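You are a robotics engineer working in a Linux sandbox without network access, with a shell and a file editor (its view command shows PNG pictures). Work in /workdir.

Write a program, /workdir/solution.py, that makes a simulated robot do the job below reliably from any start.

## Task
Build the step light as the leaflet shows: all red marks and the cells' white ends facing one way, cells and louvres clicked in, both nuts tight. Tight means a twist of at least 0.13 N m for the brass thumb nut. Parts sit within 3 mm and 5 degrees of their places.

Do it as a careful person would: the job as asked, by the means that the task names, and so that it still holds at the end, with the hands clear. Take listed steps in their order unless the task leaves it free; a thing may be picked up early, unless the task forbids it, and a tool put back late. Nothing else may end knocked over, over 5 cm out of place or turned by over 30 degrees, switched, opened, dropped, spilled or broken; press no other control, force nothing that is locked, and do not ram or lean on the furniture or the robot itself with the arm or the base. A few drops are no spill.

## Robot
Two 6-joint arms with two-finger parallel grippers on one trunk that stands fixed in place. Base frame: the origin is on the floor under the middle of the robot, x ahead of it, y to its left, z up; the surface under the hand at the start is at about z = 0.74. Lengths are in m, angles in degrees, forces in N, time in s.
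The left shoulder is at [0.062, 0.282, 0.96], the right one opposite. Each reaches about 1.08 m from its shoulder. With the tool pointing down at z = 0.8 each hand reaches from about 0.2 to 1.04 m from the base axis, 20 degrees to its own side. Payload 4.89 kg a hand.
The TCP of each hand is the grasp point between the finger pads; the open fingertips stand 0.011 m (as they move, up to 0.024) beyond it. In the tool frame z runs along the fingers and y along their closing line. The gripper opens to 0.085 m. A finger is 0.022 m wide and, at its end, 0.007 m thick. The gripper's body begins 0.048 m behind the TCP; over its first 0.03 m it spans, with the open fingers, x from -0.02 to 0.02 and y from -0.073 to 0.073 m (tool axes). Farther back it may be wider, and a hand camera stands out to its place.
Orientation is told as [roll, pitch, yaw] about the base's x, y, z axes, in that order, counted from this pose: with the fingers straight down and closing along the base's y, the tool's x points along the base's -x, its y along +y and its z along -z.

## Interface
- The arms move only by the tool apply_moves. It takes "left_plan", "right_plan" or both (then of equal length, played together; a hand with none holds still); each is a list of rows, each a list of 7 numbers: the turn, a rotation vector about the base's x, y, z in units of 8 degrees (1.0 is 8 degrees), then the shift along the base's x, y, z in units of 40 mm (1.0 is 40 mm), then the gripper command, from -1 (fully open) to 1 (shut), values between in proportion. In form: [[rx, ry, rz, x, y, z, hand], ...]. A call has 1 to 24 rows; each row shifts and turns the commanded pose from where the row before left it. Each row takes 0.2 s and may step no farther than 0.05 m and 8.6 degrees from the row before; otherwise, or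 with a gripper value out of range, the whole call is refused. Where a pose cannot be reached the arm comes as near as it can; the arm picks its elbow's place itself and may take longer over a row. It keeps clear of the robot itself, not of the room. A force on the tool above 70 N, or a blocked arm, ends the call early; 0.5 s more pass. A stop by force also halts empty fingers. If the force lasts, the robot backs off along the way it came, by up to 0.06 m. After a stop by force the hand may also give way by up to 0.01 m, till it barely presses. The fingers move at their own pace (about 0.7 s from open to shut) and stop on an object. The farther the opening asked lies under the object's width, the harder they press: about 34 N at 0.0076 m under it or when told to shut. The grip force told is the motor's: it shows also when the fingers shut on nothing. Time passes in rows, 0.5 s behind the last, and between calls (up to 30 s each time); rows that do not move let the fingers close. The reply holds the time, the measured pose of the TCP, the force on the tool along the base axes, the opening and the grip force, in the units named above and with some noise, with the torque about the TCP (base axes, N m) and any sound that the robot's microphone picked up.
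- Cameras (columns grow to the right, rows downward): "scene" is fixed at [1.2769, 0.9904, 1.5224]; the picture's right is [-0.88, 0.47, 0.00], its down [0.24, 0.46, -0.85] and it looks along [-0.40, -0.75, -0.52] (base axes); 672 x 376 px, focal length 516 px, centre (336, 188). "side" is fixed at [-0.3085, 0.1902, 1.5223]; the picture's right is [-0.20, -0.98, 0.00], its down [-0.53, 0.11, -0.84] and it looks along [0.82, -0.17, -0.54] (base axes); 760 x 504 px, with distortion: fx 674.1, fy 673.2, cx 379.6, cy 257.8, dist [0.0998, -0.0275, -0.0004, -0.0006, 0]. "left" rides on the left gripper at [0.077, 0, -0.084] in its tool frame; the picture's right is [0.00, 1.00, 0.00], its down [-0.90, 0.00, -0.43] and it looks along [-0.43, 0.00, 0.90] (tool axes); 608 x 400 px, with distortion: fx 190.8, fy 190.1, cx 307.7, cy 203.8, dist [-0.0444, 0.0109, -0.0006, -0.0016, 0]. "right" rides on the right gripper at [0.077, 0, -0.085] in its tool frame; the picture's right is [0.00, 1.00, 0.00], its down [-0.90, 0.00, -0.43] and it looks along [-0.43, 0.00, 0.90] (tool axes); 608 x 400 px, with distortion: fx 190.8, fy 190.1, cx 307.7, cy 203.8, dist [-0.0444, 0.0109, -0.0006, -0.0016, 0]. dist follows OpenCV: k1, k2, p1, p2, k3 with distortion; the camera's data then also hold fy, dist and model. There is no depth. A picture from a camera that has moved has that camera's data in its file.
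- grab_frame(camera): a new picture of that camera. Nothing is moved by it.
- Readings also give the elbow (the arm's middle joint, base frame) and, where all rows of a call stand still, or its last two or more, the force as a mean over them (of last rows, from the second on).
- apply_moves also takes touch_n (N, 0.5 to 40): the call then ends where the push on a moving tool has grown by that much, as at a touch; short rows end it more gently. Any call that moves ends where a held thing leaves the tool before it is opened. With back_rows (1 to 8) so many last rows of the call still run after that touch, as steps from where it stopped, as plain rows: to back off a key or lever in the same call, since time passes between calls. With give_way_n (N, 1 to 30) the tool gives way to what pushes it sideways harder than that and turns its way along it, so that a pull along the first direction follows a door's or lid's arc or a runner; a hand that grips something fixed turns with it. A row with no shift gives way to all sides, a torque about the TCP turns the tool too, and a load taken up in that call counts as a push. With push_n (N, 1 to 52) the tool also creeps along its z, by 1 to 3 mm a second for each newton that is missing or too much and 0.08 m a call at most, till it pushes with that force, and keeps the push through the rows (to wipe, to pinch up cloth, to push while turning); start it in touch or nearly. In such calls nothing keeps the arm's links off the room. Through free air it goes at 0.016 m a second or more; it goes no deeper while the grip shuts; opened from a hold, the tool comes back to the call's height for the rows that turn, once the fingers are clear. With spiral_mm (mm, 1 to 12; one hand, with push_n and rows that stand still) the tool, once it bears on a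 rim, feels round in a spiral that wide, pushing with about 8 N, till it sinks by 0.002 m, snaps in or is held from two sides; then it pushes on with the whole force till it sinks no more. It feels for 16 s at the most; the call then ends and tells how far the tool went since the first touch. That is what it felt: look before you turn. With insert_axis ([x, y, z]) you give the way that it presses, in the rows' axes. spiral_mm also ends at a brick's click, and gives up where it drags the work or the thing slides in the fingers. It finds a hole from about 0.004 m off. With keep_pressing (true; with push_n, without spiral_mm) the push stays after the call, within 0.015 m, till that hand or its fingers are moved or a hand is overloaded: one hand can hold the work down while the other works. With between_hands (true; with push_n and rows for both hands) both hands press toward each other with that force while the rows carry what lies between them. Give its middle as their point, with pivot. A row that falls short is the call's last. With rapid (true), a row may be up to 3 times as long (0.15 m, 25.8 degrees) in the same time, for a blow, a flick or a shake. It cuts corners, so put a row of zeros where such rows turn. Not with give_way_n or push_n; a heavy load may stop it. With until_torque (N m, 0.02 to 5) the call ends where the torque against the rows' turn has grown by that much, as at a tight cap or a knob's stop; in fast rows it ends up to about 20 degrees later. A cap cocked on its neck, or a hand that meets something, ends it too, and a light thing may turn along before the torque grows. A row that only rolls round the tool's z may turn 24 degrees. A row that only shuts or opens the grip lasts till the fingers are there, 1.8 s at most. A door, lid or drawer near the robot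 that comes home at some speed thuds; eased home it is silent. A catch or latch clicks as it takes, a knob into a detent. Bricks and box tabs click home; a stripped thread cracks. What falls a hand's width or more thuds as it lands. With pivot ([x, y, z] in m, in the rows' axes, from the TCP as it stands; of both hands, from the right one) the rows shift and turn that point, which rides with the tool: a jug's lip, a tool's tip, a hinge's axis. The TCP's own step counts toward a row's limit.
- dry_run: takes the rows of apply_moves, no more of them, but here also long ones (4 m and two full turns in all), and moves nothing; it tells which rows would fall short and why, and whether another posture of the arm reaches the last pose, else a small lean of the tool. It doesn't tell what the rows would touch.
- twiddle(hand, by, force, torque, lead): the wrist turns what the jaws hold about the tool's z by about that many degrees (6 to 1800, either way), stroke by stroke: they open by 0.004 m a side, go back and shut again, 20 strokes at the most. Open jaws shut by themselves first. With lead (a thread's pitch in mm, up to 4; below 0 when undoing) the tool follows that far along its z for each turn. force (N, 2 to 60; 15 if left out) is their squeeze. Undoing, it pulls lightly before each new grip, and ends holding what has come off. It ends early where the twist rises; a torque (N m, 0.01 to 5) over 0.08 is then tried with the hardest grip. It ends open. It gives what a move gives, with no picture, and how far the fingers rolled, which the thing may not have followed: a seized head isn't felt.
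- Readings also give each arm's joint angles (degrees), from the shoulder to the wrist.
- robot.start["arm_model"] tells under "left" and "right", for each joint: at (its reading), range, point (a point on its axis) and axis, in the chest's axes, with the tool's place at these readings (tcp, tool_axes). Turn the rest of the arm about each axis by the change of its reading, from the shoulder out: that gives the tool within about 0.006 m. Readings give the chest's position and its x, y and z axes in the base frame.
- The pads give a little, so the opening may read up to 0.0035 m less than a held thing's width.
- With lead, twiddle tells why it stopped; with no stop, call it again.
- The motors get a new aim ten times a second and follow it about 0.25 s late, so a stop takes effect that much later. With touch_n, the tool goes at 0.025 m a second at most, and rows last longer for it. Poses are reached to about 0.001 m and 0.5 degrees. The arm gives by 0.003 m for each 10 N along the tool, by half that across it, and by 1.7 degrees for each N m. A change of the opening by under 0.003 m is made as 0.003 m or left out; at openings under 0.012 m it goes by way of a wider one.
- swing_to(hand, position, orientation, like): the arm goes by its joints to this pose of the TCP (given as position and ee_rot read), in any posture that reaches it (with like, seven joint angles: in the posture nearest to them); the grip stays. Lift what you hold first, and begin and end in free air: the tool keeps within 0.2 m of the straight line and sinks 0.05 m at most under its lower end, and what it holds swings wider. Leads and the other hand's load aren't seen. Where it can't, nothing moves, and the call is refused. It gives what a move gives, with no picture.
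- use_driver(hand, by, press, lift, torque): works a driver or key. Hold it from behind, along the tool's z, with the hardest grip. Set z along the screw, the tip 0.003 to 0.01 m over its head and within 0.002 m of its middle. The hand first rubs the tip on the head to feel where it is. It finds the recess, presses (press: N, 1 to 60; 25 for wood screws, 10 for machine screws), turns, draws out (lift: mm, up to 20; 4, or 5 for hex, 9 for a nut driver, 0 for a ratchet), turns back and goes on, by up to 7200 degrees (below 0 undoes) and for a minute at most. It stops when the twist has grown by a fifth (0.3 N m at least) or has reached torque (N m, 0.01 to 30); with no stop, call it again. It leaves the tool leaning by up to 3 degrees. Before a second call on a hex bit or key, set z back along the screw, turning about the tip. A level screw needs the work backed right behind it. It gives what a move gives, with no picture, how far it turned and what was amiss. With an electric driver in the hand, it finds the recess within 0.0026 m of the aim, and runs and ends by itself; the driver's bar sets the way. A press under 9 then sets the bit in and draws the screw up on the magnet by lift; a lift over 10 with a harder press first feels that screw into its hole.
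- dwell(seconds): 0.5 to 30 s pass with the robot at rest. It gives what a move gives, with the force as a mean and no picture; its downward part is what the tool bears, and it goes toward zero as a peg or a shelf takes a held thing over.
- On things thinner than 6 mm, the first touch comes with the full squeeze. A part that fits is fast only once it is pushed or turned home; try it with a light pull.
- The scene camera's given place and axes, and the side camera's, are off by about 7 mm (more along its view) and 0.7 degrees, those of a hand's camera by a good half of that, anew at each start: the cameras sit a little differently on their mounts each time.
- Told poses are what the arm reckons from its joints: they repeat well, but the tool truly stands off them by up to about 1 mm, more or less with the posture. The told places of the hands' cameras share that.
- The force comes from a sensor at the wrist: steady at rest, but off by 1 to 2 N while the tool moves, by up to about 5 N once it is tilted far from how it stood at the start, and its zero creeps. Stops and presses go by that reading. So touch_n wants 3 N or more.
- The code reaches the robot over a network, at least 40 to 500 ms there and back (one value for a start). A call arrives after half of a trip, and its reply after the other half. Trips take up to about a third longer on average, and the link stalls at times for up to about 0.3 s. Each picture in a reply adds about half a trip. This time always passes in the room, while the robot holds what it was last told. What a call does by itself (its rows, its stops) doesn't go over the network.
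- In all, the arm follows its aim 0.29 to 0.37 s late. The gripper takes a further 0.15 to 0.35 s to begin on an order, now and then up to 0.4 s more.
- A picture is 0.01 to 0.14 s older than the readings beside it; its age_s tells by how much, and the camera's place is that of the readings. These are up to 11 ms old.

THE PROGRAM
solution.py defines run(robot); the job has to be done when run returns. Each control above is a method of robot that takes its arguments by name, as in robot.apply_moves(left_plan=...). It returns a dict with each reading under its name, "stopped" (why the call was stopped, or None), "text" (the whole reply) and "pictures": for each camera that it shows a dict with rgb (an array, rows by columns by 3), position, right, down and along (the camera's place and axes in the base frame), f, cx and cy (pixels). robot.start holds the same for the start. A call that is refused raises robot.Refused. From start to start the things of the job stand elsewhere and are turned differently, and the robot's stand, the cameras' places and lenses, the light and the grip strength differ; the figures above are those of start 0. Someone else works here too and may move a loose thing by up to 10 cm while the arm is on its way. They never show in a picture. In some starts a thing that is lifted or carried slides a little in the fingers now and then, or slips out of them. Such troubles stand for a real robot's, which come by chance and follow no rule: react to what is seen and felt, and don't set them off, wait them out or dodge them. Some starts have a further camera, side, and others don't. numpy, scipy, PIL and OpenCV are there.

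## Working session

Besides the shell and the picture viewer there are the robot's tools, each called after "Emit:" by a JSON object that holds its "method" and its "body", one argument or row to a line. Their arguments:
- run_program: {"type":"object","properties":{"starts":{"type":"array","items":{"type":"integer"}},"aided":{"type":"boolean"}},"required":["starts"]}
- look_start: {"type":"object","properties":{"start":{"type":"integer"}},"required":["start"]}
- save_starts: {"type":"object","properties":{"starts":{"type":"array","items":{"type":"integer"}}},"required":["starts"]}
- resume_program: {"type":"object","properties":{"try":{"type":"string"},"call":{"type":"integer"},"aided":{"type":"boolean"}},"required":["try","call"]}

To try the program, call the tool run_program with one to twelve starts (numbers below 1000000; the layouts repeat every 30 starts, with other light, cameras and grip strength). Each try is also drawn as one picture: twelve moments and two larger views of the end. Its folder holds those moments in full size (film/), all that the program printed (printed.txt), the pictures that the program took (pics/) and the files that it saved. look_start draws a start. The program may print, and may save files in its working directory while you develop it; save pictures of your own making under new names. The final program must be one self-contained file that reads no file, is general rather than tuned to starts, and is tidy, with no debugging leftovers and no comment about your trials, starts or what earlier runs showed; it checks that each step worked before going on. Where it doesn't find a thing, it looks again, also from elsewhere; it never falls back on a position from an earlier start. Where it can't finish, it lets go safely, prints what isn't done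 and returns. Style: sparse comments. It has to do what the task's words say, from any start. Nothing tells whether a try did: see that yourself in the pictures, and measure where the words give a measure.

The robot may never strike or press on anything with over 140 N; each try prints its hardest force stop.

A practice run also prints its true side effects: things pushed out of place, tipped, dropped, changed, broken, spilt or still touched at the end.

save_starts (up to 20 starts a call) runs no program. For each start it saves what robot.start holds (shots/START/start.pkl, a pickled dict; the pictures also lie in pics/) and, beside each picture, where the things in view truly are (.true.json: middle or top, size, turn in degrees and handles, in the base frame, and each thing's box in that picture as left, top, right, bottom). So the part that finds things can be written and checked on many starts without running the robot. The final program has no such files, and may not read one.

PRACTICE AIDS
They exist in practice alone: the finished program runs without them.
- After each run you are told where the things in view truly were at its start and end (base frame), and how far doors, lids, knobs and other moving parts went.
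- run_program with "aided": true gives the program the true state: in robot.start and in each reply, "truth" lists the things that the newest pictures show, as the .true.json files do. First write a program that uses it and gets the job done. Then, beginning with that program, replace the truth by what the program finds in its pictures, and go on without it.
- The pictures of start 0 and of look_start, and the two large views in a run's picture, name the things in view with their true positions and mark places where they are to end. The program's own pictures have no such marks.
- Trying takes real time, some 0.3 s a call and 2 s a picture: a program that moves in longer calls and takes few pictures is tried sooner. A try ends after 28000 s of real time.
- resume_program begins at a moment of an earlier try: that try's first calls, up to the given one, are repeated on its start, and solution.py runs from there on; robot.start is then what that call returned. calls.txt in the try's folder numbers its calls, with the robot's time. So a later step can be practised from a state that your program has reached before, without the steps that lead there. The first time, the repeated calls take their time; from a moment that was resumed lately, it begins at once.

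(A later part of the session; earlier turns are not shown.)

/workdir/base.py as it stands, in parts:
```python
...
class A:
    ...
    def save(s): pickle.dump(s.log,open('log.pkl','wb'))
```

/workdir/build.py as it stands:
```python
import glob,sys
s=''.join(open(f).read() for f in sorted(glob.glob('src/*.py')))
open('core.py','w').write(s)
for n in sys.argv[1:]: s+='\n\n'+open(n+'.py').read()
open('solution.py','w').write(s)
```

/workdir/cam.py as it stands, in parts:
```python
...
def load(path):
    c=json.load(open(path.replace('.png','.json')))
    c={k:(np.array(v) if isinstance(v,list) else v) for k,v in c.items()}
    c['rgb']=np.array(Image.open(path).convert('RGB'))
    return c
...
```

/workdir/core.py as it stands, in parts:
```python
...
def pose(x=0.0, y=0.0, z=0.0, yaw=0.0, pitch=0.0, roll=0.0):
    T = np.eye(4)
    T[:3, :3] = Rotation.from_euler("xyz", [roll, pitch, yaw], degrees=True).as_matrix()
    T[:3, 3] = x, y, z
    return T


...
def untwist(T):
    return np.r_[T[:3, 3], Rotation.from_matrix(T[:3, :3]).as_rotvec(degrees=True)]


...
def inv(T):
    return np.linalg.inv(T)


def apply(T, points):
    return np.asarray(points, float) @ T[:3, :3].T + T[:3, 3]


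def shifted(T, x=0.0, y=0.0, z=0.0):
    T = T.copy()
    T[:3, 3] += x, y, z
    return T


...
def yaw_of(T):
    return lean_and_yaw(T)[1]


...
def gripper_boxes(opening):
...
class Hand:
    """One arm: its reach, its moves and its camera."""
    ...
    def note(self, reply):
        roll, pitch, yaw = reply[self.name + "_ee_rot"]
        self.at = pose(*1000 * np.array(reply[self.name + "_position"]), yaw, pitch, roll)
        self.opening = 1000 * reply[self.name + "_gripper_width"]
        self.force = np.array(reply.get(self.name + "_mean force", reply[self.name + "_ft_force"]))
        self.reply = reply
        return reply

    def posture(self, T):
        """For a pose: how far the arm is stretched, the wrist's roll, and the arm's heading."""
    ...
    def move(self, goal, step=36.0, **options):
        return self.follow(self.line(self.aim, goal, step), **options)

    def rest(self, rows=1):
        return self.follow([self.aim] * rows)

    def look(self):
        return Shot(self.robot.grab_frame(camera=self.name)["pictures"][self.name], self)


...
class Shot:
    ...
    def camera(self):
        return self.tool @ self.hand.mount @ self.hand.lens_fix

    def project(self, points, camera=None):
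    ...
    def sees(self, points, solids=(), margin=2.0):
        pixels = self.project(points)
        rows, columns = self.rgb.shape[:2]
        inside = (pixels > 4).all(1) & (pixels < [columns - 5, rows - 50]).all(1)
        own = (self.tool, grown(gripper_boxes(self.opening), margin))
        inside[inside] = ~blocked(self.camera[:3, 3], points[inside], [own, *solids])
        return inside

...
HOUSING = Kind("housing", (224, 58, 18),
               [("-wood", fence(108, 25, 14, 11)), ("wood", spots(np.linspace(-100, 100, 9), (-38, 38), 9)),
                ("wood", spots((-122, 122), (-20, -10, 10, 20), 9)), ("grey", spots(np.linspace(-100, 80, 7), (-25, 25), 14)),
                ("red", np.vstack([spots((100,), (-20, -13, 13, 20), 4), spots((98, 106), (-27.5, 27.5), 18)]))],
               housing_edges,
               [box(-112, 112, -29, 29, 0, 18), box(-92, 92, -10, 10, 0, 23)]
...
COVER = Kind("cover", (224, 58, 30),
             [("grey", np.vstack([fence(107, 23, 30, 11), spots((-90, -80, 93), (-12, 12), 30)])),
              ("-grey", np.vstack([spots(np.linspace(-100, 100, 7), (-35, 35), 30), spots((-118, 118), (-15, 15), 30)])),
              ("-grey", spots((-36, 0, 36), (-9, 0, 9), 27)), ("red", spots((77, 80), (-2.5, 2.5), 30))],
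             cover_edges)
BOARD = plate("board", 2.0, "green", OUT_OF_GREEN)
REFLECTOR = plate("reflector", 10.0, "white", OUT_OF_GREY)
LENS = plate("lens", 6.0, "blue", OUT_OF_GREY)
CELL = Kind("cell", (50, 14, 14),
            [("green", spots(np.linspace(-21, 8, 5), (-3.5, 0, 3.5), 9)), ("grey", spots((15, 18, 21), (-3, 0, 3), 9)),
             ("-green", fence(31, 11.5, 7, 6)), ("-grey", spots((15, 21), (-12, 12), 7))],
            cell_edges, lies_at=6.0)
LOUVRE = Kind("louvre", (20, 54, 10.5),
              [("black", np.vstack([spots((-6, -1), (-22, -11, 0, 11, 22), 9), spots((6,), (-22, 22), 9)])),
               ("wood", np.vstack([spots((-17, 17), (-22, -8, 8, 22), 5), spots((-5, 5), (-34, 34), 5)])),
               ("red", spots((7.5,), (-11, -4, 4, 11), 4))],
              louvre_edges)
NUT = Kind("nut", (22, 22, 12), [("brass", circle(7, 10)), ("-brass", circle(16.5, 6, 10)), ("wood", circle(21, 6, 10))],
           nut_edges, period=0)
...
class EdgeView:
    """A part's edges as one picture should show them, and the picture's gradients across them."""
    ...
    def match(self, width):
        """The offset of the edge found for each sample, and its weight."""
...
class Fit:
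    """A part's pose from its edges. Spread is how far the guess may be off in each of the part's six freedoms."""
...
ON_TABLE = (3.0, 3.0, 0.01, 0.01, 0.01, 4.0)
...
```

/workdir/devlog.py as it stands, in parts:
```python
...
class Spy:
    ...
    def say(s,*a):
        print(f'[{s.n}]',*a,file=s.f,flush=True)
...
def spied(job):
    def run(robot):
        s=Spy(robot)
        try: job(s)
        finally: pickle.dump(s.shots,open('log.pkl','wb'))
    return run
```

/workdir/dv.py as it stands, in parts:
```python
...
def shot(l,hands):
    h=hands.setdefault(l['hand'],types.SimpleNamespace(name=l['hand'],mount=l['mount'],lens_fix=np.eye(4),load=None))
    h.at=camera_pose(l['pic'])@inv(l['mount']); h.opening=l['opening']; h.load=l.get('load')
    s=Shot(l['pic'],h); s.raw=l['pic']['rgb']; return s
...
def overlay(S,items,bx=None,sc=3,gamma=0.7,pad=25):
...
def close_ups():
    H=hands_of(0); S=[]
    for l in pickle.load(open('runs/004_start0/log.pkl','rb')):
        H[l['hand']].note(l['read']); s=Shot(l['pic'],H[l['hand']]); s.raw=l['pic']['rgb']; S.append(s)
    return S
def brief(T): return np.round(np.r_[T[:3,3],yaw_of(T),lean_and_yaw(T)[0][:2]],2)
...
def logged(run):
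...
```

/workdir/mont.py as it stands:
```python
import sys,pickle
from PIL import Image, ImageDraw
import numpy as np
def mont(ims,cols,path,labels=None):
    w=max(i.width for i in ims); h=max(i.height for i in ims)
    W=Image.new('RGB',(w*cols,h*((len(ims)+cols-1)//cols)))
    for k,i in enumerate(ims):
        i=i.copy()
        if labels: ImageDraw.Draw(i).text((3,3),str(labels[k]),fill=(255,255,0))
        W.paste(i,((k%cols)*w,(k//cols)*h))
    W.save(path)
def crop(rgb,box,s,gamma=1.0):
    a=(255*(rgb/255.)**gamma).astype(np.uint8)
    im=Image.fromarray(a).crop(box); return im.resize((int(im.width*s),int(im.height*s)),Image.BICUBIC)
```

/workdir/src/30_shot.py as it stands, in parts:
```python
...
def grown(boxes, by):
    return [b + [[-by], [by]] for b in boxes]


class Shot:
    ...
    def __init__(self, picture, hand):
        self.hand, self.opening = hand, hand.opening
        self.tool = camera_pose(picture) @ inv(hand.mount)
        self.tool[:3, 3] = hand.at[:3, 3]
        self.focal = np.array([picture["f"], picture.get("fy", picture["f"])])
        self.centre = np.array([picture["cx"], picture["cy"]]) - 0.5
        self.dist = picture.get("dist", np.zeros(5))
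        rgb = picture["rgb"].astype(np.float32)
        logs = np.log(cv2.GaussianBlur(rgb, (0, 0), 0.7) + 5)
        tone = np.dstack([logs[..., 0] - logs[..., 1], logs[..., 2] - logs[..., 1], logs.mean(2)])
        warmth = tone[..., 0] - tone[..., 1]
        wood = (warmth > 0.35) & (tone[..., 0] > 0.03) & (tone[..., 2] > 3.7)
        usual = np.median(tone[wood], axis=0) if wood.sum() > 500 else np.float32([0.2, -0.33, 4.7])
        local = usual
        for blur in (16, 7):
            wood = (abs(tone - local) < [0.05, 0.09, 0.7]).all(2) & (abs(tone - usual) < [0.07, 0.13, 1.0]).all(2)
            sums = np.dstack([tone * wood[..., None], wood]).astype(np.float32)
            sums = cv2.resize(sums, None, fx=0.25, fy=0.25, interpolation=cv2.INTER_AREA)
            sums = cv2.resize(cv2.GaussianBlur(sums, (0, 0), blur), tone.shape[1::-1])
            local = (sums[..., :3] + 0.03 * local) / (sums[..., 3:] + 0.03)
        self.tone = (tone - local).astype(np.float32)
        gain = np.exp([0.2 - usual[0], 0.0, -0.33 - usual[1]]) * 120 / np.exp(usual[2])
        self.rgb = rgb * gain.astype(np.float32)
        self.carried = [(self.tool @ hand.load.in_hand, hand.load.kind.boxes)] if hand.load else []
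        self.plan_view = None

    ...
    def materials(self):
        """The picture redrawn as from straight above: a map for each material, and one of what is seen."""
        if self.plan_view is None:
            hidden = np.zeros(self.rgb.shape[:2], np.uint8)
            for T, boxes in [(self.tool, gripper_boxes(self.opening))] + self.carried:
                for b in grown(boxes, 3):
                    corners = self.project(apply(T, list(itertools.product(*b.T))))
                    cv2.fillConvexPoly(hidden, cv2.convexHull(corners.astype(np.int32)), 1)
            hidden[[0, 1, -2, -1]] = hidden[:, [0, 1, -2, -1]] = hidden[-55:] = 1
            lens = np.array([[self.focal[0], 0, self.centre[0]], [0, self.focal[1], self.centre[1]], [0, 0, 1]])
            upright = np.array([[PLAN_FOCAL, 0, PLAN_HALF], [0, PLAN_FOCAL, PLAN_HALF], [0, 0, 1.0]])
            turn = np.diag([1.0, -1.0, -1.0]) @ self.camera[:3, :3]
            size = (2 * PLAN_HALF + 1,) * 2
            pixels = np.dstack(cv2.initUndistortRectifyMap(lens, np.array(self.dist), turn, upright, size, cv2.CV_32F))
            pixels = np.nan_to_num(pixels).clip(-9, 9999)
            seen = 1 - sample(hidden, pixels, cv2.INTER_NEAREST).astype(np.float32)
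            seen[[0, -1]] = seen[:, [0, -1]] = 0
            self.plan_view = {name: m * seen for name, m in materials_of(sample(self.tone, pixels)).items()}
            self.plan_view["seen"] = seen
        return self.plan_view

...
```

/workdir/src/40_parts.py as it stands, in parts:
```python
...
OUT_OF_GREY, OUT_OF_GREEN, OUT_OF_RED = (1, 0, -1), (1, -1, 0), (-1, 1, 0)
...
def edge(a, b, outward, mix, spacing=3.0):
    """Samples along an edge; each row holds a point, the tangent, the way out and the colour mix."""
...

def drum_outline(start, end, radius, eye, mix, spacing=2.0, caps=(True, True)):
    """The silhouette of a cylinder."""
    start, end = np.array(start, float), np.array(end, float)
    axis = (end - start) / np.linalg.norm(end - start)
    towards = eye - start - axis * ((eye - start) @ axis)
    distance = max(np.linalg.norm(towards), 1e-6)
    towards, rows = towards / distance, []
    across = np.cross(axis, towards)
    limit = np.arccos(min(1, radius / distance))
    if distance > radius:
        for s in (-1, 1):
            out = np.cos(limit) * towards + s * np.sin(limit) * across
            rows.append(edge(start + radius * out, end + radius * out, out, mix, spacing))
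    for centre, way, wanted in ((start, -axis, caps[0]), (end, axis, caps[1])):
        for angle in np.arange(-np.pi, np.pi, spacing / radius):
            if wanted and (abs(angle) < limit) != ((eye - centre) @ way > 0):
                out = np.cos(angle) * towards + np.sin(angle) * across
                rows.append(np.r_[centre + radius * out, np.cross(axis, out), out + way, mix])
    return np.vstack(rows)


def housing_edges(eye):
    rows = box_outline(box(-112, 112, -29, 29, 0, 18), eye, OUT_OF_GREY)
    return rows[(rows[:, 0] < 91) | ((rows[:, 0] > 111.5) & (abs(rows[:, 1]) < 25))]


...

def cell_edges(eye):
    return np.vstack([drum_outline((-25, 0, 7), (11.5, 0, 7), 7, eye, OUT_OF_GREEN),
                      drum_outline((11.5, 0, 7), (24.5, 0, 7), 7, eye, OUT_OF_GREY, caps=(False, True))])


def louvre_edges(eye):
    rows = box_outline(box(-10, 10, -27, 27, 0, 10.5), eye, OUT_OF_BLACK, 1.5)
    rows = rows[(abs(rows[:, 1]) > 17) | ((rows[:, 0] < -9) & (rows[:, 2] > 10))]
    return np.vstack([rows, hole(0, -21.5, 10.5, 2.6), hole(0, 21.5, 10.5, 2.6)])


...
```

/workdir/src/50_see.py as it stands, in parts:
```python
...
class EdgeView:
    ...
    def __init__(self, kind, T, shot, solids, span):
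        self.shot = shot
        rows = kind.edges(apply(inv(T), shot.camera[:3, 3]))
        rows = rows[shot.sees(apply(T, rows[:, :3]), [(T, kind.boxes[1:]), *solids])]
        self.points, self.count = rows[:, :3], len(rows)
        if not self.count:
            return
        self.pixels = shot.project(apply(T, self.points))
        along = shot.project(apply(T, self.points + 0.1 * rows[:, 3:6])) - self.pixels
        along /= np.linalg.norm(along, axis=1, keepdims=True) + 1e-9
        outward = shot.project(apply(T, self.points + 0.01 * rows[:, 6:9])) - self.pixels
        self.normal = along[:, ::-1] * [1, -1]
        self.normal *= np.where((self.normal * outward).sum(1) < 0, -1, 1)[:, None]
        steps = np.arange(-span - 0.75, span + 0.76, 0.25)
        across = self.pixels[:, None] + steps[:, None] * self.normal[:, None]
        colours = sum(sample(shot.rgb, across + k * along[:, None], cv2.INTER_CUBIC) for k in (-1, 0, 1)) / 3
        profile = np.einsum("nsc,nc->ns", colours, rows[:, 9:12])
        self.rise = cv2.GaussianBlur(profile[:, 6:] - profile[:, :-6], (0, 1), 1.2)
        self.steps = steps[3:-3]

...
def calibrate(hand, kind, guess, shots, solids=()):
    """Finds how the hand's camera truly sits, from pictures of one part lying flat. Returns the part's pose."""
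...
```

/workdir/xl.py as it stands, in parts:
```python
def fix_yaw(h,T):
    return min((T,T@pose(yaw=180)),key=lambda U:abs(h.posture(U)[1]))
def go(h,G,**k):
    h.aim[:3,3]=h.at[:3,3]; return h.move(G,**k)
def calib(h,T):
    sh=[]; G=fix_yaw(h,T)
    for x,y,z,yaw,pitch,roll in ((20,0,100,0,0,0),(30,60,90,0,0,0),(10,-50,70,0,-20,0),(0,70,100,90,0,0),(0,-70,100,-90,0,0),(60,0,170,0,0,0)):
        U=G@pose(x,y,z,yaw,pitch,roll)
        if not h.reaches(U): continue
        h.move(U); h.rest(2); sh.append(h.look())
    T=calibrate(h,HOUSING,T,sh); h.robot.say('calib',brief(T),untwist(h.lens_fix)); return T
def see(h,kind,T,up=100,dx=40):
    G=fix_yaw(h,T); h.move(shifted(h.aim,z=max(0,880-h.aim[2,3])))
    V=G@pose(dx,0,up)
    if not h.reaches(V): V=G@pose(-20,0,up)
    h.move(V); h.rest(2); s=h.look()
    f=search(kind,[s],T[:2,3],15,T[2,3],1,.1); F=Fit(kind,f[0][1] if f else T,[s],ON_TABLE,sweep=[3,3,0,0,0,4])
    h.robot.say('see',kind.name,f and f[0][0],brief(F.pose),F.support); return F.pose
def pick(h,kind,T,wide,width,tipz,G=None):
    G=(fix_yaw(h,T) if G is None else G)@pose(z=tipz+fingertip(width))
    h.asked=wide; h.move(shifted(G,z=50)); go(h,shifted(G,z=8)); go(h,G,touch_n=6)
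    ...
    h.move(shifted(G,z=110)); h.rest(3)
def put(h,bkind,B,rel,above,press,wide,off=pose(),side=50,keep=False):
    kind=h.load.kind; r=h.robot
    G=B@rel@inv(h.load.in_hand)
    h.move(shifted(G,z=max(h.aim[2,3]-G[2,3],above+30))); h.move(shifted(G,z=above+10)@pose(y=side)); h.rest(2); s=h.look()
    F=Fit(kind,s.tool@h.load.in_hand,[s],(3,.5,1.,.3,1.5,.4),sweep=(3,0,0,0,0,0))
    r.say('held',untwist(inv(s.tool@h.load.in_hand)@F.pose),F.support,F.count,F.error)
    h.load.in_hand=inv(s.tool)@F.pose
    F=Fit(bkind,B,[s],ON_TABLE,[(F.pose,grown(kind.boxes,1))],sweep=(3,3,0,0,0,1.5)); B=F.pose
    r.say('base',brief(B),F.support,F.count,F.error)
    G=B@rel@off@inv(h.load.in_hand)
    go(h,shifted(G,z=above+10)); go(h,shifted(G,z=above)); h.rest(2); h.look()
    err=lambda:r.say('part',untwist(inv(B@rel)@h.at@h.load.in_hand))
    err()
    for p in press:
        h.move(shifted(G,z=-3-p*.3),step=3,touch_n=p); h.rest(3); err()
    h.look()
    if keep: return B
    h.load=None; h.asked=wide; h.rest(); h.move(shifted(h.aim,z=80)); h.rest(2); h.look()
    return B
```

View /workdir/tmp/a.png

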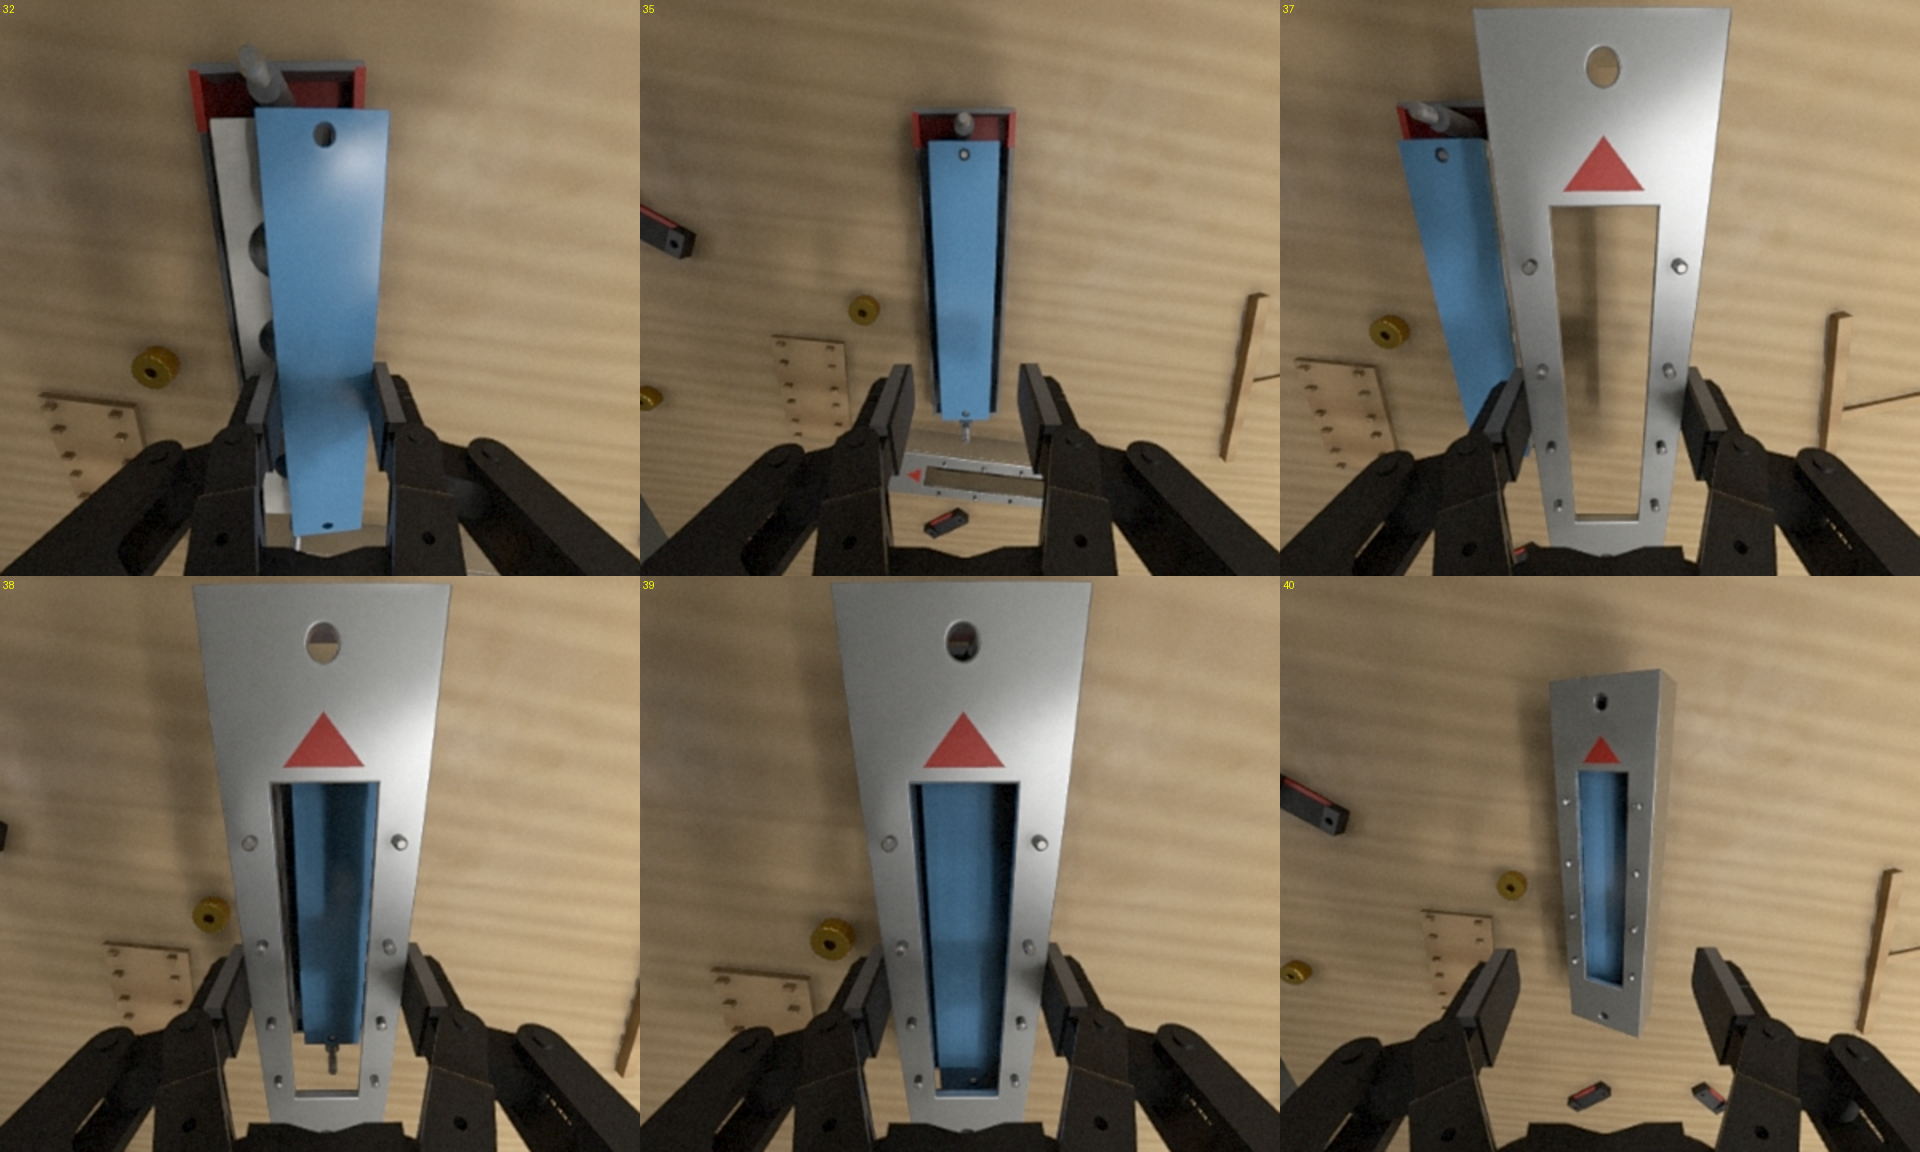

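```bash
cd /workdir
cat > t5.py <<'E'
from dv import *
S=logged('010')
ims=[]
H=pose(642.68,76.85,740,141.21)
s=S[6]; T=Fit(CELL,pose(599.68,-58.94,746,-136.39),[s],ON_TABLE).pose; ims.append(overlay(s,[(CELL,T)],sc=7,pad=8))
s=S[7]; ims.append(overlay(s,[(CELL,s.tool@s.load.in_hand)],sc=7,pad=8))
s=S[8]; ims.append(overlay(s,[(CELL,s.tool@s.load.in_hand)],sc=7,pad=8))
s=S[20]; H=Fit(HOUSING,pose(640.78,78.51,740,141.22),[s],ON_TABLE).pose; print(brief(H))
ims.append(overlay(s,[(CELL,H@pose(b,0,8)) for b in(-57,0,57)],sc=4,pad=14))
for i in (10,15,20):
    s=S[i]; H=Fit(HOUSING,pose(641.4,78,740,141.22),[s],ON_TABLE,sweep=(3,3,0,0,0,1)); print(i,brief(H.pose),H.error[0],H.support)
    for b in (-57,0,57):
        F=Fit(CELL,H.pose@pose(b,0,8),[s],ON_TABLE,sweep=(3,0,0,0,0,0)); print('   ',untwist(inv(H.pose)@F.pose),F.support,F.count)
mont(ims,4,'tmp/a.png')
E
python3 t5.py
```

```text
[641.4   77.94 740.   141.31   0.     0.  ]
10 [642.02  77.52 740.   141.2    0.     0.  ] 0.329459370814878 0.9843631417313904
    [-58.49  -0.52   8.     0.    -0.    -0.1 ] 0.5597799554294021 81
    [-0.14  0.07  8.   -0.   -0.    0.02] 0.004752626273023374 81
    [57.17 -0.14  8.    0.    0.   -0.08] 0.004585639390156614 81
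15 [640.92  78.05 740.   141.15   0.     0.  ] 0.09087837522119531 0.9879894141740517
    [-58.9   -0.71   8.     0.    -0.    -0.39] 0.5428946838407641 81
    [-0.28 -0.42  8.    0.   -0.    0.5 ] 0.5403881622354533 81
    [60.12 -0.32  8.    0.    0.    0.08] 0.01880818153461509 81
20 [641.4   77.95 740.   141.31   0.     0.  ] 0.15052816621714538 0.951636621604938
    [-58.66  -0.55   8.     0.    -0.    -1.53] 0.5287869890750169 81
    [ 0.01 -0.35  8.    0.   -0.   -0.19] 0.5425373478598324 81
    [57.66 -0.43  8.    0.   -0.    0.71] 0.5535024450413812 81
```

View /workdir/tmp/a.png

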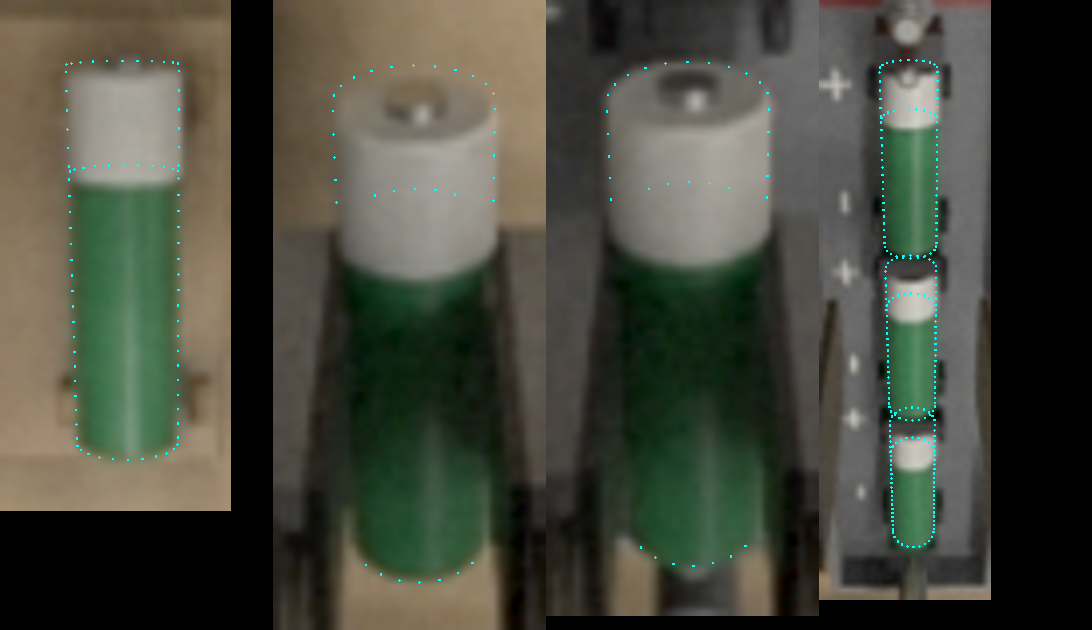

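```bash
cd /workdir && python3 - <<'E'
s=open('/workdir/src/40_parts.py').read()
a=s.index('def drum_outline'); b=s.index('def housing_edges')
s=s[:a]+'''def drum_outline(start, end, radius, eye, mix, spacing=2.0, ends=("cap", "cap")):
    """The silhouette of a cylinder; each end is a cap, a seam on its surface or None."""
    start, end = np.array(start, float), np.array(end, float)
    axis = (end - start) / np.linalg.norm(end - start)
    towards = eye - start - axis * ((eye - start) @ axis)
    distance = max(np.linalg.norm(towards), 1e-6)
    towards, rows = towards / distance, [np.zeros((0, 12))]
    across = np.cross(axis, towards)
    limit = np.arccos(min(1, radius / distance))
    if distance > radius:
        for s in (-1, 1):
            out = np.cos(limit) * towards + s * np.sin(limit) * across
            rows.append(edge(start + radius * out, end + radius * out, out, mix, spacing))
    for centre, way, style in ((start, -axis, ends[0]), (end, axis, ends[1])):
        for angle in np.arange(-np.pi, np.pi, spacing / radius):
            out = np.cos(angle) * towards + np.sin(angle) * across
            if style == "seam" and abs(angle) < limit - 0.3:
                rows.append(np.r_[centre + radius * out, np.cross(axis, out), way, mix])
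            elif style == "cap" and (abs(angle) < limit) != ((eye - centre) @ way > 0):
                rows.append(np.r_[centre + radius * out, np.cross(axis, out), out + way, mix])
    return np.vstack(rows)


'''+s[b:]
a=s.index('def cell_edges'); b=s.index('def louvre_edges')
s=s[:a]+'''def cell_edges(eye):
    return np.vstack([drum_outline((-25, 0, 7), (10.5, 0, 7), 7, eye, OUT_OF_GREEN, 1.5, ("cap", "seam")),
                      drum_outline((10.5, 0, 7), (23.3, 0, 7), 7, eye, OUT_OF_GREY, 1.5, (None, "cap"))])


'''+s[b:]
open('/workdir/src/40_parts.py','w').write(s)
E
python3 build.py; cat >> dv.py <<'E'
def resid(kind,T,shots,key,solids=(),width=2.0):
    """mean outward offset in mm, grouped by key(point,outward)"""
    out={}
    for s in shots:
        rows=kind.edges(apply(inv(T),s.camera[:3,3])); rows=rows[s.sees(apply(T,rows[:,:3]),[(T,kind.boxes[1:]),*solids])]
        v=EdgeView(kind,T,s,solids,5)
        if not v.count: continue
        off,w=v.match(width)
        for r,o,ww,n,p in zip(rows,off,w,v.normal,v.pixels):
            k=key(r)
            if k is None: continue
            name,d=k; sc=(s.project(apply(T,[r[:3]+0.1*np.array(d)]))[0]-p)@n/0.1
            if abs(sc)>0.3: out.setdefault(name,[]).append((o/sc,ww))
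    return {k:(round(float(np.median(np.array(v)[:,0])),2),round(float(np.std(np.array(v)[:,0])),2),round(float(np.mean(np.array(v)[:,1])),1),len(v)) for k,v in sorted(out.items())}
E
cat > t5.py <<'E'
from dv import *
S=logged('010')
def key(r):
    if abs(r[3])>.9: return ('side%s%d'%('w' if r[0]>10.5 else 'g',np.sign(r[1])),(0,1,0))
    if abs(r[1])<5: return ('x%d'%r[0],(1,0,0))
for i,c in ((6,(599.68,-58.94)),(11,(629.29,-90.4)),(16,(659.28,-119.79))):
    s=S[i]; F=Fit(CELL,pose(*c,746,-136.39),[s],ON_TABLE,sweep=(3,3,0,0,0,0)); print(brief(F.pose),F.support,resid(CELL,F.pose,[s],key))
    s=S[i+1]; G=s.tool@s.load.in_hand; F=Fit(CELL,G,[s],(3,.5,1.,.3,1.5,.4),sweep=(3,0,0,0,0,0)); print('  held',untwist(inv(G)@F.pose),F.support,resid(CELL,F.pose,[s],key))
for i in (10,15,20):
    s=S[i]; H=Fit(HOUSING,pose(641.4,78,740,141.22),[s],ON_TABLE,sweep=(3,3,0,0,0,1)); print(i,brief(H.pose),H.error[0],H.support)
    for b in (-57,0,57):
        F=Fit(CELL,H.pose@pose(b,0,8),[s],ON_TABLE,sweep=(3,0,0,0,0,0))
        if F.support>.3: print('   ',untwist(inv(H.pose)@F.pose),F.support,F.count)
E
python3 t5.py
```

```text
[ 599.36  -59.25  746.   -136.35   -0.      0.  ] 0.8258096015308959 {'sideg-1': (0.29, 0.15, 1.0, 23), 'sideg1': (-0.32, 0.12, 1.0, 23), 'sidew-1': (-0.9, 0.48, 0.8, 8), 'sidew1': (0.22, 0.21, 1.0, 8), 'x-25': (-0.12, 0.24, 1.0, 8), 'x10': (-0.33, 0.08, 1.0, 8), 'x23': (0.68, 0.39, 0.8, 8)}
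  held [ 0.06 -0.12 -0.29  0.01 -0.71  0.04] 0.8935714436526513 {'sidew-1': (-0.27, 0.1, 1.0, 7), 'sidew1': (0.22, 0.14, 0.7, 7), 'x-25': (-0.09, 0.11, 1.0, 8), 'x10': (0.08, 0.18, 1.0, 8), 'x23': (0.19, 0.19, 0.7, 8)}
[ 629.19  -90.5   746.   -136.27   -0.      0.  ] 0.8248474353778033 {'sideg-1': (0.25, 0.14, 1.0, 23), 'sideg1': (-0.27, 0.12, 1.0, 23), 'sidew-1': (-0.68, 0.26, 0.8, 8), 'sidew1': (0.6, 0.41, 0.8, 8), 'x-25': (0.05, 0.17, 1.0, 8), 'x10': (-0.23, 0.08, 1.0, 8), 'x23': (0.56, 0.44, 0.9, 8)}
  held [-0.17 -0.12 -0.36  0.01 -0.59  0.05] 0.9439015097432404 {'sidew-1': (-0.18, 0.11, 1.0, 7), 'sidew1': (0.18, 0.1, 0.9, 7), 'x-25': (-0.02, 0.09, 1.0, 8), 'x10': (0.09, 0.12, 0.9, 8), 'x23': (0.11, 0.16, 0.8, 8)}
[ 657.95 -121.08  746.   -136.16    0.     -0.  ] 0.8169569620468994 {'sideg-1': (0.16, 0.2, 1.0, 23), 'sideg1': (-0.19, 0.15, 1.0, 23), 'sidew-1': (-0.98, 0.69, 0.7, 8), 'sidew1': (0.32, 0.23, 0.8, 8), 'x-25': (-0.03, 0.23, 1.0, 8), 'x10': (-0.03, 0.11, 1.0, 8), 'x23': (0.53, 0.72, 0.7, 8)}
  held [ 1.22 -0.2  -0.21  0.01 -0.78  0.07] 0.8689060151948051 {'sidew-1': (-0.1, 0.03, 1.0, 8), 'sidew1': (0.09, 0.11, 0.8, 8), 'x-25': (-0.09, 0.13, 1.0, 8), 'x10': (0.09, 0.08, 1.0, 8), 'x23': (0.18, 0.33, 0.7, 8)}
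10 [642.02  77.52 740.   141.2    0.     0.  ] 0.329459370814878 0.9843631417313904
    [-57.26  -0.41   8.     0.     0.     0.02] 0.5847467240314491 104
15 [640.92  78.05 740.   141.15   0.     0.  ] 0.09087837522119531 0.9879894141740517
    [-57.49  -0.65   8.     0.     0.    -0.1 ] 0.6036794149233294 104
    [ 0.18 -0.43  8.    0.    0.    0.33] 0.6181895862208697 104
20 [641.4   77.95 740.   141.31   0.     0.  ] 0.15052816621714538 0.951636621604938
    [-56.28  -0.52   8.     0.     0.    -1.34] 0.5296745994601069 104
    [ 0.79 -0.18  8.    0.    0.    0.42] 0.631859288779313 104
    [58.13 -0.4   8.    0.    0.    0.87] 0.670371928797693 104
```

```bash
cd /workdir && cat > t5.py <<'E'
from dv import *
S=close_ups()
Image.fromarray(S[33].raw).resize((1216,800),Image.BICUBIC).save('tmp/a.png')
mont([crop(S[i].raw,(0,0,608,400),1.5,0.8) for i in (31,32,33,34)],2,'tmp/a.png')
E
python3 t5.py
cat > xr.py <<'E'
def revive(r,run,start=0):
    import glob
    now=r.start; r.start=pickle.load(open(f'/workdir/shots/{start}/start.pkl','rb'))
    H=[Hand(r,n) for n in('left','right')]
    log=pickle.load(open(glob.glob(f'/workdir/runs/{run}*/log.pkl')[0],'rb'))
    for h in H:
        h.note(now); h.aim=h.at.copy(); h.asked=h.opening
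        f=[l['fix'] for l in log if l['hand']==h.name]
        if f: h.lens_fix=f[-1]
    return H
E
python3 - <<'E'
s=open('/workdir/xl.py').read()
a=s.index("    h.move(shifted(G,z=max(h.aim[2,3]-G[2,3],above+30)))"); b=s.index("    G=B@rel@off@inv")
s=s[:a]+'''    h.move(shifted(G,z=max(h.aim[2,3]-G[2,3],above+30))); sh=[]
    for y in (side,-side):
        go(h,shifted(G,z=above+15)@pose(y=y)); h.rest(2); sh.append(h.look())
    s=sh[-1]
    F=Fit(kind,s.tool@h.load.in_hand,[s],(3,.5,1.,.3,1.5,.4),sweep=(3,0,0,0,0,0))
    r.say('held',untwist(inv(s.tool@h.load.in_hand)@F.pose),F.support,F.count,F.error)
    h.load.in_hand=inv(s.tool)@F.pose
    for q in sh:
        F=Fit(bkind,B,[q],ON_TABLE,[(B@T,k.boxes) for k,T in solids],sweep=(2,2,0,0,0,1)); r.say(' one',brief(F.pose),F.support,F.count,F.error)
    F=Fit(bkind,B,sh,ON_TABLE,[(B@T,k.boxes) for k,T in solids],sweep=(2,2,0,0,0,1)); B=F.pose
    r.say('base',brief(B),F.support,F.count,F.error)
'''+s[b:]
s=s.replace("side=50,keep=False","side=50,keep=False,solids=()")
s=s.replace("def calib(h,T):","def calib(h,T,kind=HOUSING):").replace("calibrate(h,HOUSING,T,sh)","calibrate(h,kind,T,sh)")
open('/workdir/xl.py','w').write(s)
s=open('/workdir/src/50_see.py').read()
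s=s.replace('''        rows = rows[shot.sees(apply(T, rows[:, :3]), [(T, kind.boxes[1:]), *solids])]''','''        carried = [(U, grown(load.boxes, 1.5)) for U, load in shot.carried if load is not kind]
        rows = rows[shot.sees(apply(T, rows[:, :3]), [(T, kind.boxes[1:]), *solids, *carried])]''')
open('/workdir/src/50_see.py','w').write(s)
s=open('/workdir/src/30_shot.py').read()
s=s.replace("hand.load.in_hand, hand.load.kind.boxes)]","hand.load.in_hand, hand.load.kind)]").replace("[(self.tool, gripper_boxes(self.opening))] + self.carried:","[(self.tool, gripper_boxes(self.opening))] + [(U, kind.boxes) for U, kind in self.carried]:")
open('/workdir/src/30_shot.py','w').write(s)
E
cat > x4.py <<'E'
def job(r):
    L,R=revive(r,'010')
    H=pose(640.4,77.1,740,140.45)
    T=see(L,COVER,pose(804,-20,740,-140),dx=0)
    pick(L,COVER,T,76,58,16)
    H=put(L,HOUSING,H,pose(z=16),46,(4,8),70,side=90,solids=[(LENS,pose(z=37.3)),(REFLECTOR,pose(z=27.3)),(BOARD,pose(z=24))])
    z=float(np.round(L.robot.truth and [t['foot_top_z'][0]*1e3 for t in r.truth if 'cover' in t['name']][0]))
    r.say('cover z',z)
    L.move(pose(340,470,1100))
    C=calib(R,H@pose(z=z-740),COVER)
    for c,x,press in (((715,-319,95),-54,(4,10,20,30)),((850,-128,179),-18,(30,))):
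        T=see(R,LOUVRE,pose(c[0],c[1],740,c[2]),dx=20)
        k=min((0,180),key=lambda a:abs(R.posture(T@pose(yaw=a))[1])+abs(R.posture(C@pose(yaw=a))[1]))
        pick(R,LOUVRE,T,72,54,1.5,G=T@pose(yaw=k))
        C=put(R,COVER,C,pose(x,0,30),12,press,66,side=60)
    T=see(R,NUT,pose(531,-217,740),dx=20)
    G=T.copy(); G[:3,:3]=fix_yaw(R,C)[:3,:3]; 
    pick(R,NUT,G,36,22,2,G=G)
    C=put(R,COVER,C,pose(-101,0,30)@inv(C)@pose(*C[:3,3],yaw_of(G)),18,(4,),30,side=60,keep=True)
run=spied(job)
E
python3 build.py devlog xl xr x4
```

```text
(no output)
```

View /workdir/tmp/a.png

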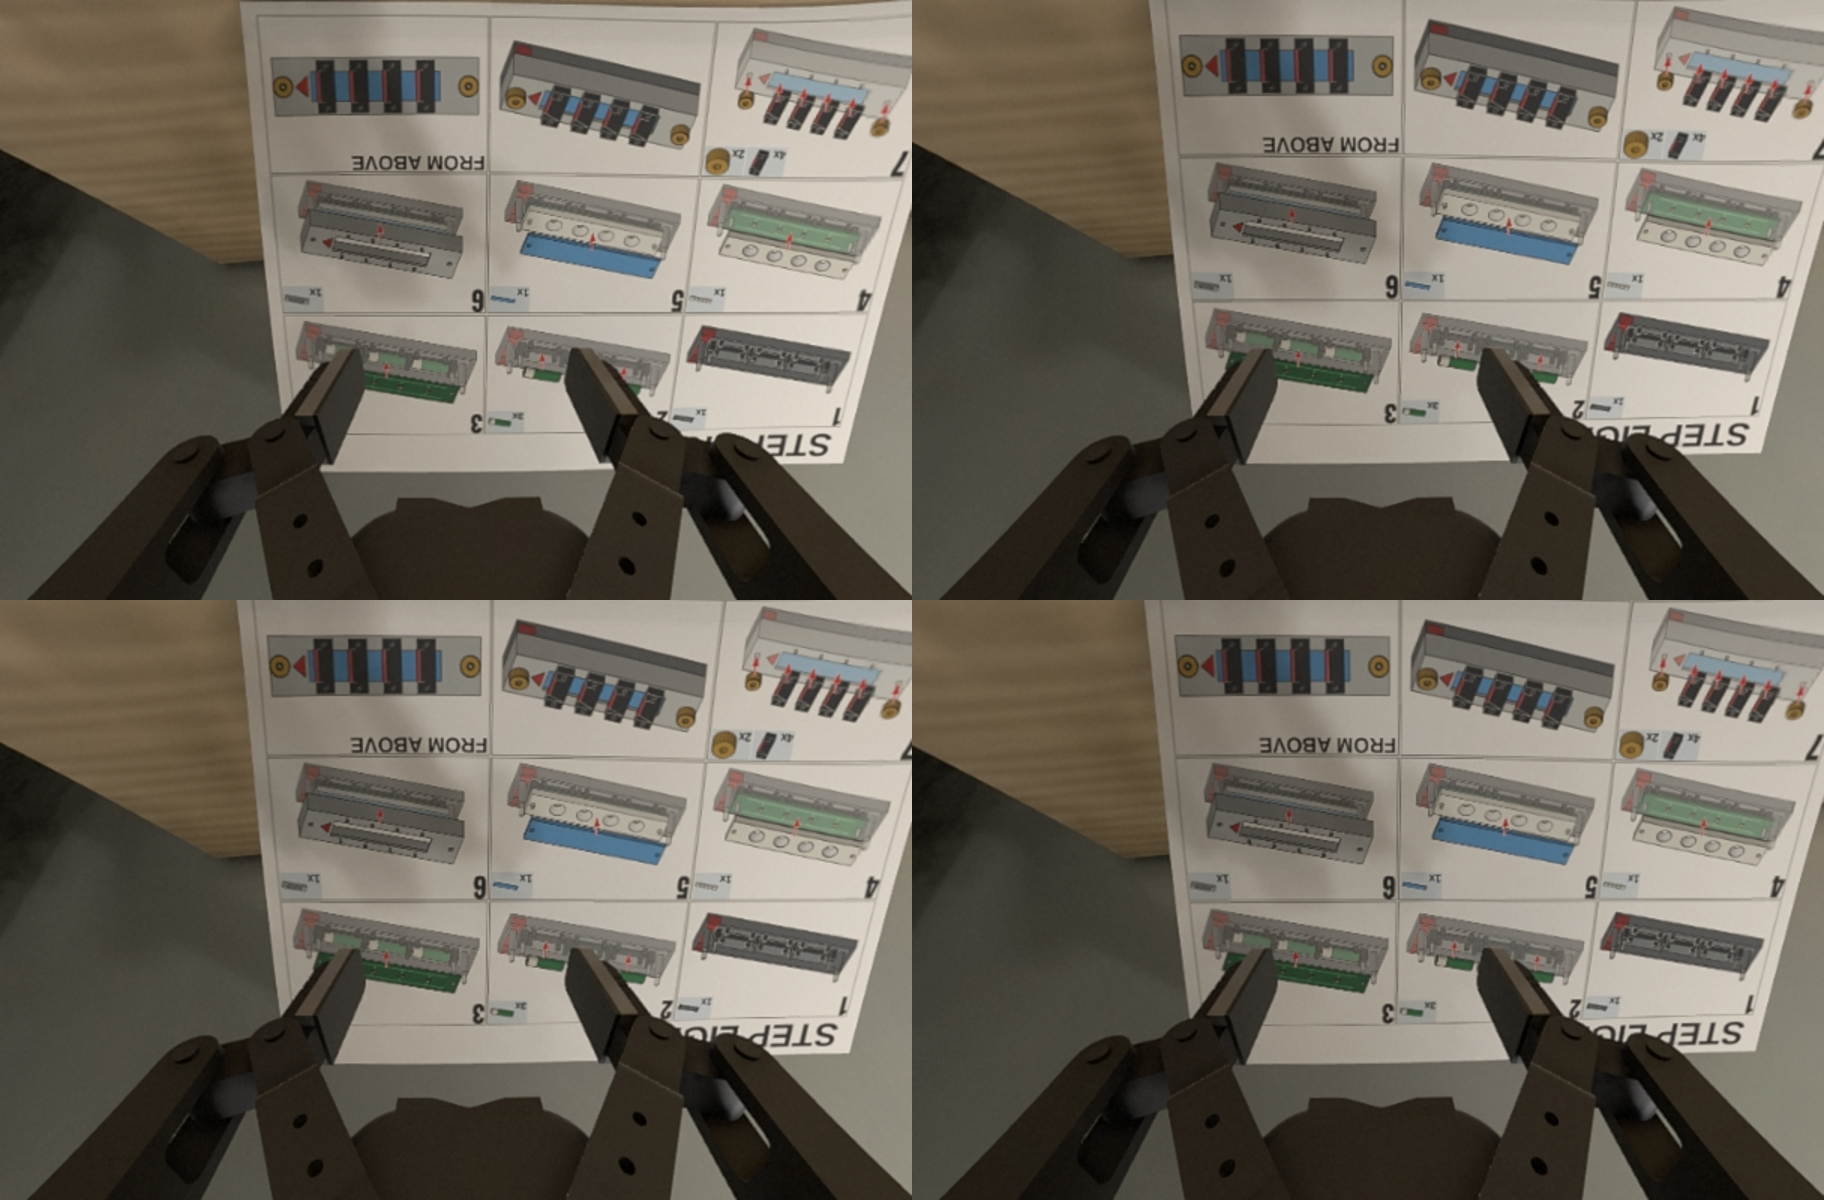

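Emit:
{"method": "resume_program", "body": {
  "try": "010_start0",
  "call": 187,
  "aided": true
}}

```text
start 0: the program ran to its end; ended at 458 s after 140 calls; force stops 1, the hardest at 70 N; side effects: sl nut0 is still touched; picture: runs/011_start0/film.png
truly, at the start (base frame, m): step light housing middle [0.642, 0.077, 0.769], turned 141.0 degrees; green lamp board middle [0.837, 0.296, 0.751], turned -116.0 degrees; white reflector middle [0.902, 0.265, 0.755], turned -116.0 degrees; blue lens middle [0.967, 0.233, 0.753], turned -116.0 degrees; step light cover middle [0.804, -0.02, 0.757], turned -140.0 degrees; green cell middle [0.599, -0.059, 0.753], turned -137.0 degrees; green cell middle [0.628, -0.09, 0.753], turned -137.0 degrees; green cell middle [0.657, -0.12, 0.753], turned -137.0 degrees; brass thumb nut middle [0.531, -0.217, 0.746], turned -178.0 degrees; brass thumb nut middle [0.603, 0.007, 0.746], turned 33.0 degrees; black louvre middle [0.951, -0.018, 0.745], turned 91.0 degrees; black louvre middle [0.85, -0.128, 0.745], turned 179.0 degrees; black louvre middle [0.715, -0.319, 0.745], turned 95.0 degrees; black louvre middle [0.462, -0.062, 0.745], turned 107.0 degrees; cell rest middle [0.627, -0.089, 0.746], turned -137.0 degrees; parts rest middle [0.902, 0.265, 0.745], turned -116.0 degrees
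truly, at the end (base frame, m): step light housing middle [0.64, 0.077, 0.769], turned 141.0 degrees; green lamp board middle [0.639, 0.077, 0.765], turned 141.0 degrees; white reflector middle [0.64, 0.077, 0.772], turned 141.0 degrees; blue lens middle [0.64, 0.077, 0.78], turned 141.0 degrees; step light cover middle [0.639, 0.077, 0.775], turned 141.0 degrees; green cell middle [0.684, 0.041, 0.756], turned 140.0 degrees; green cell middle [0.64, 0.077, 0.755], turned 141.0 degrees; green cell middle [0.596, 0.113, 0.755], turned 141.0 degrees; brass thumb nut middle [0.718, 0.013, 0.8], turned -178.0 degrees; brass thumb nut middle [0.603, 0.007, 0.746], turned 33.0 degrees; black louvre middle [0.951, -0.018, 0.745], turned 91.0 degrees; black louvre middle [0.653, 0.065, 0.793], turned 140.0 degrees; black louvre middle [0.629, -0.333, 0.745], turned 94.0 degrees; black louvre middle [0.462, -0.062, 0.745], turned 107.0 degrees; cell rest middle [0.628, -0.09, 0.746], turned -136.0 degrees; parts rest middle [0.902, 0.265, 0.745], turned -116.0 degrees
```

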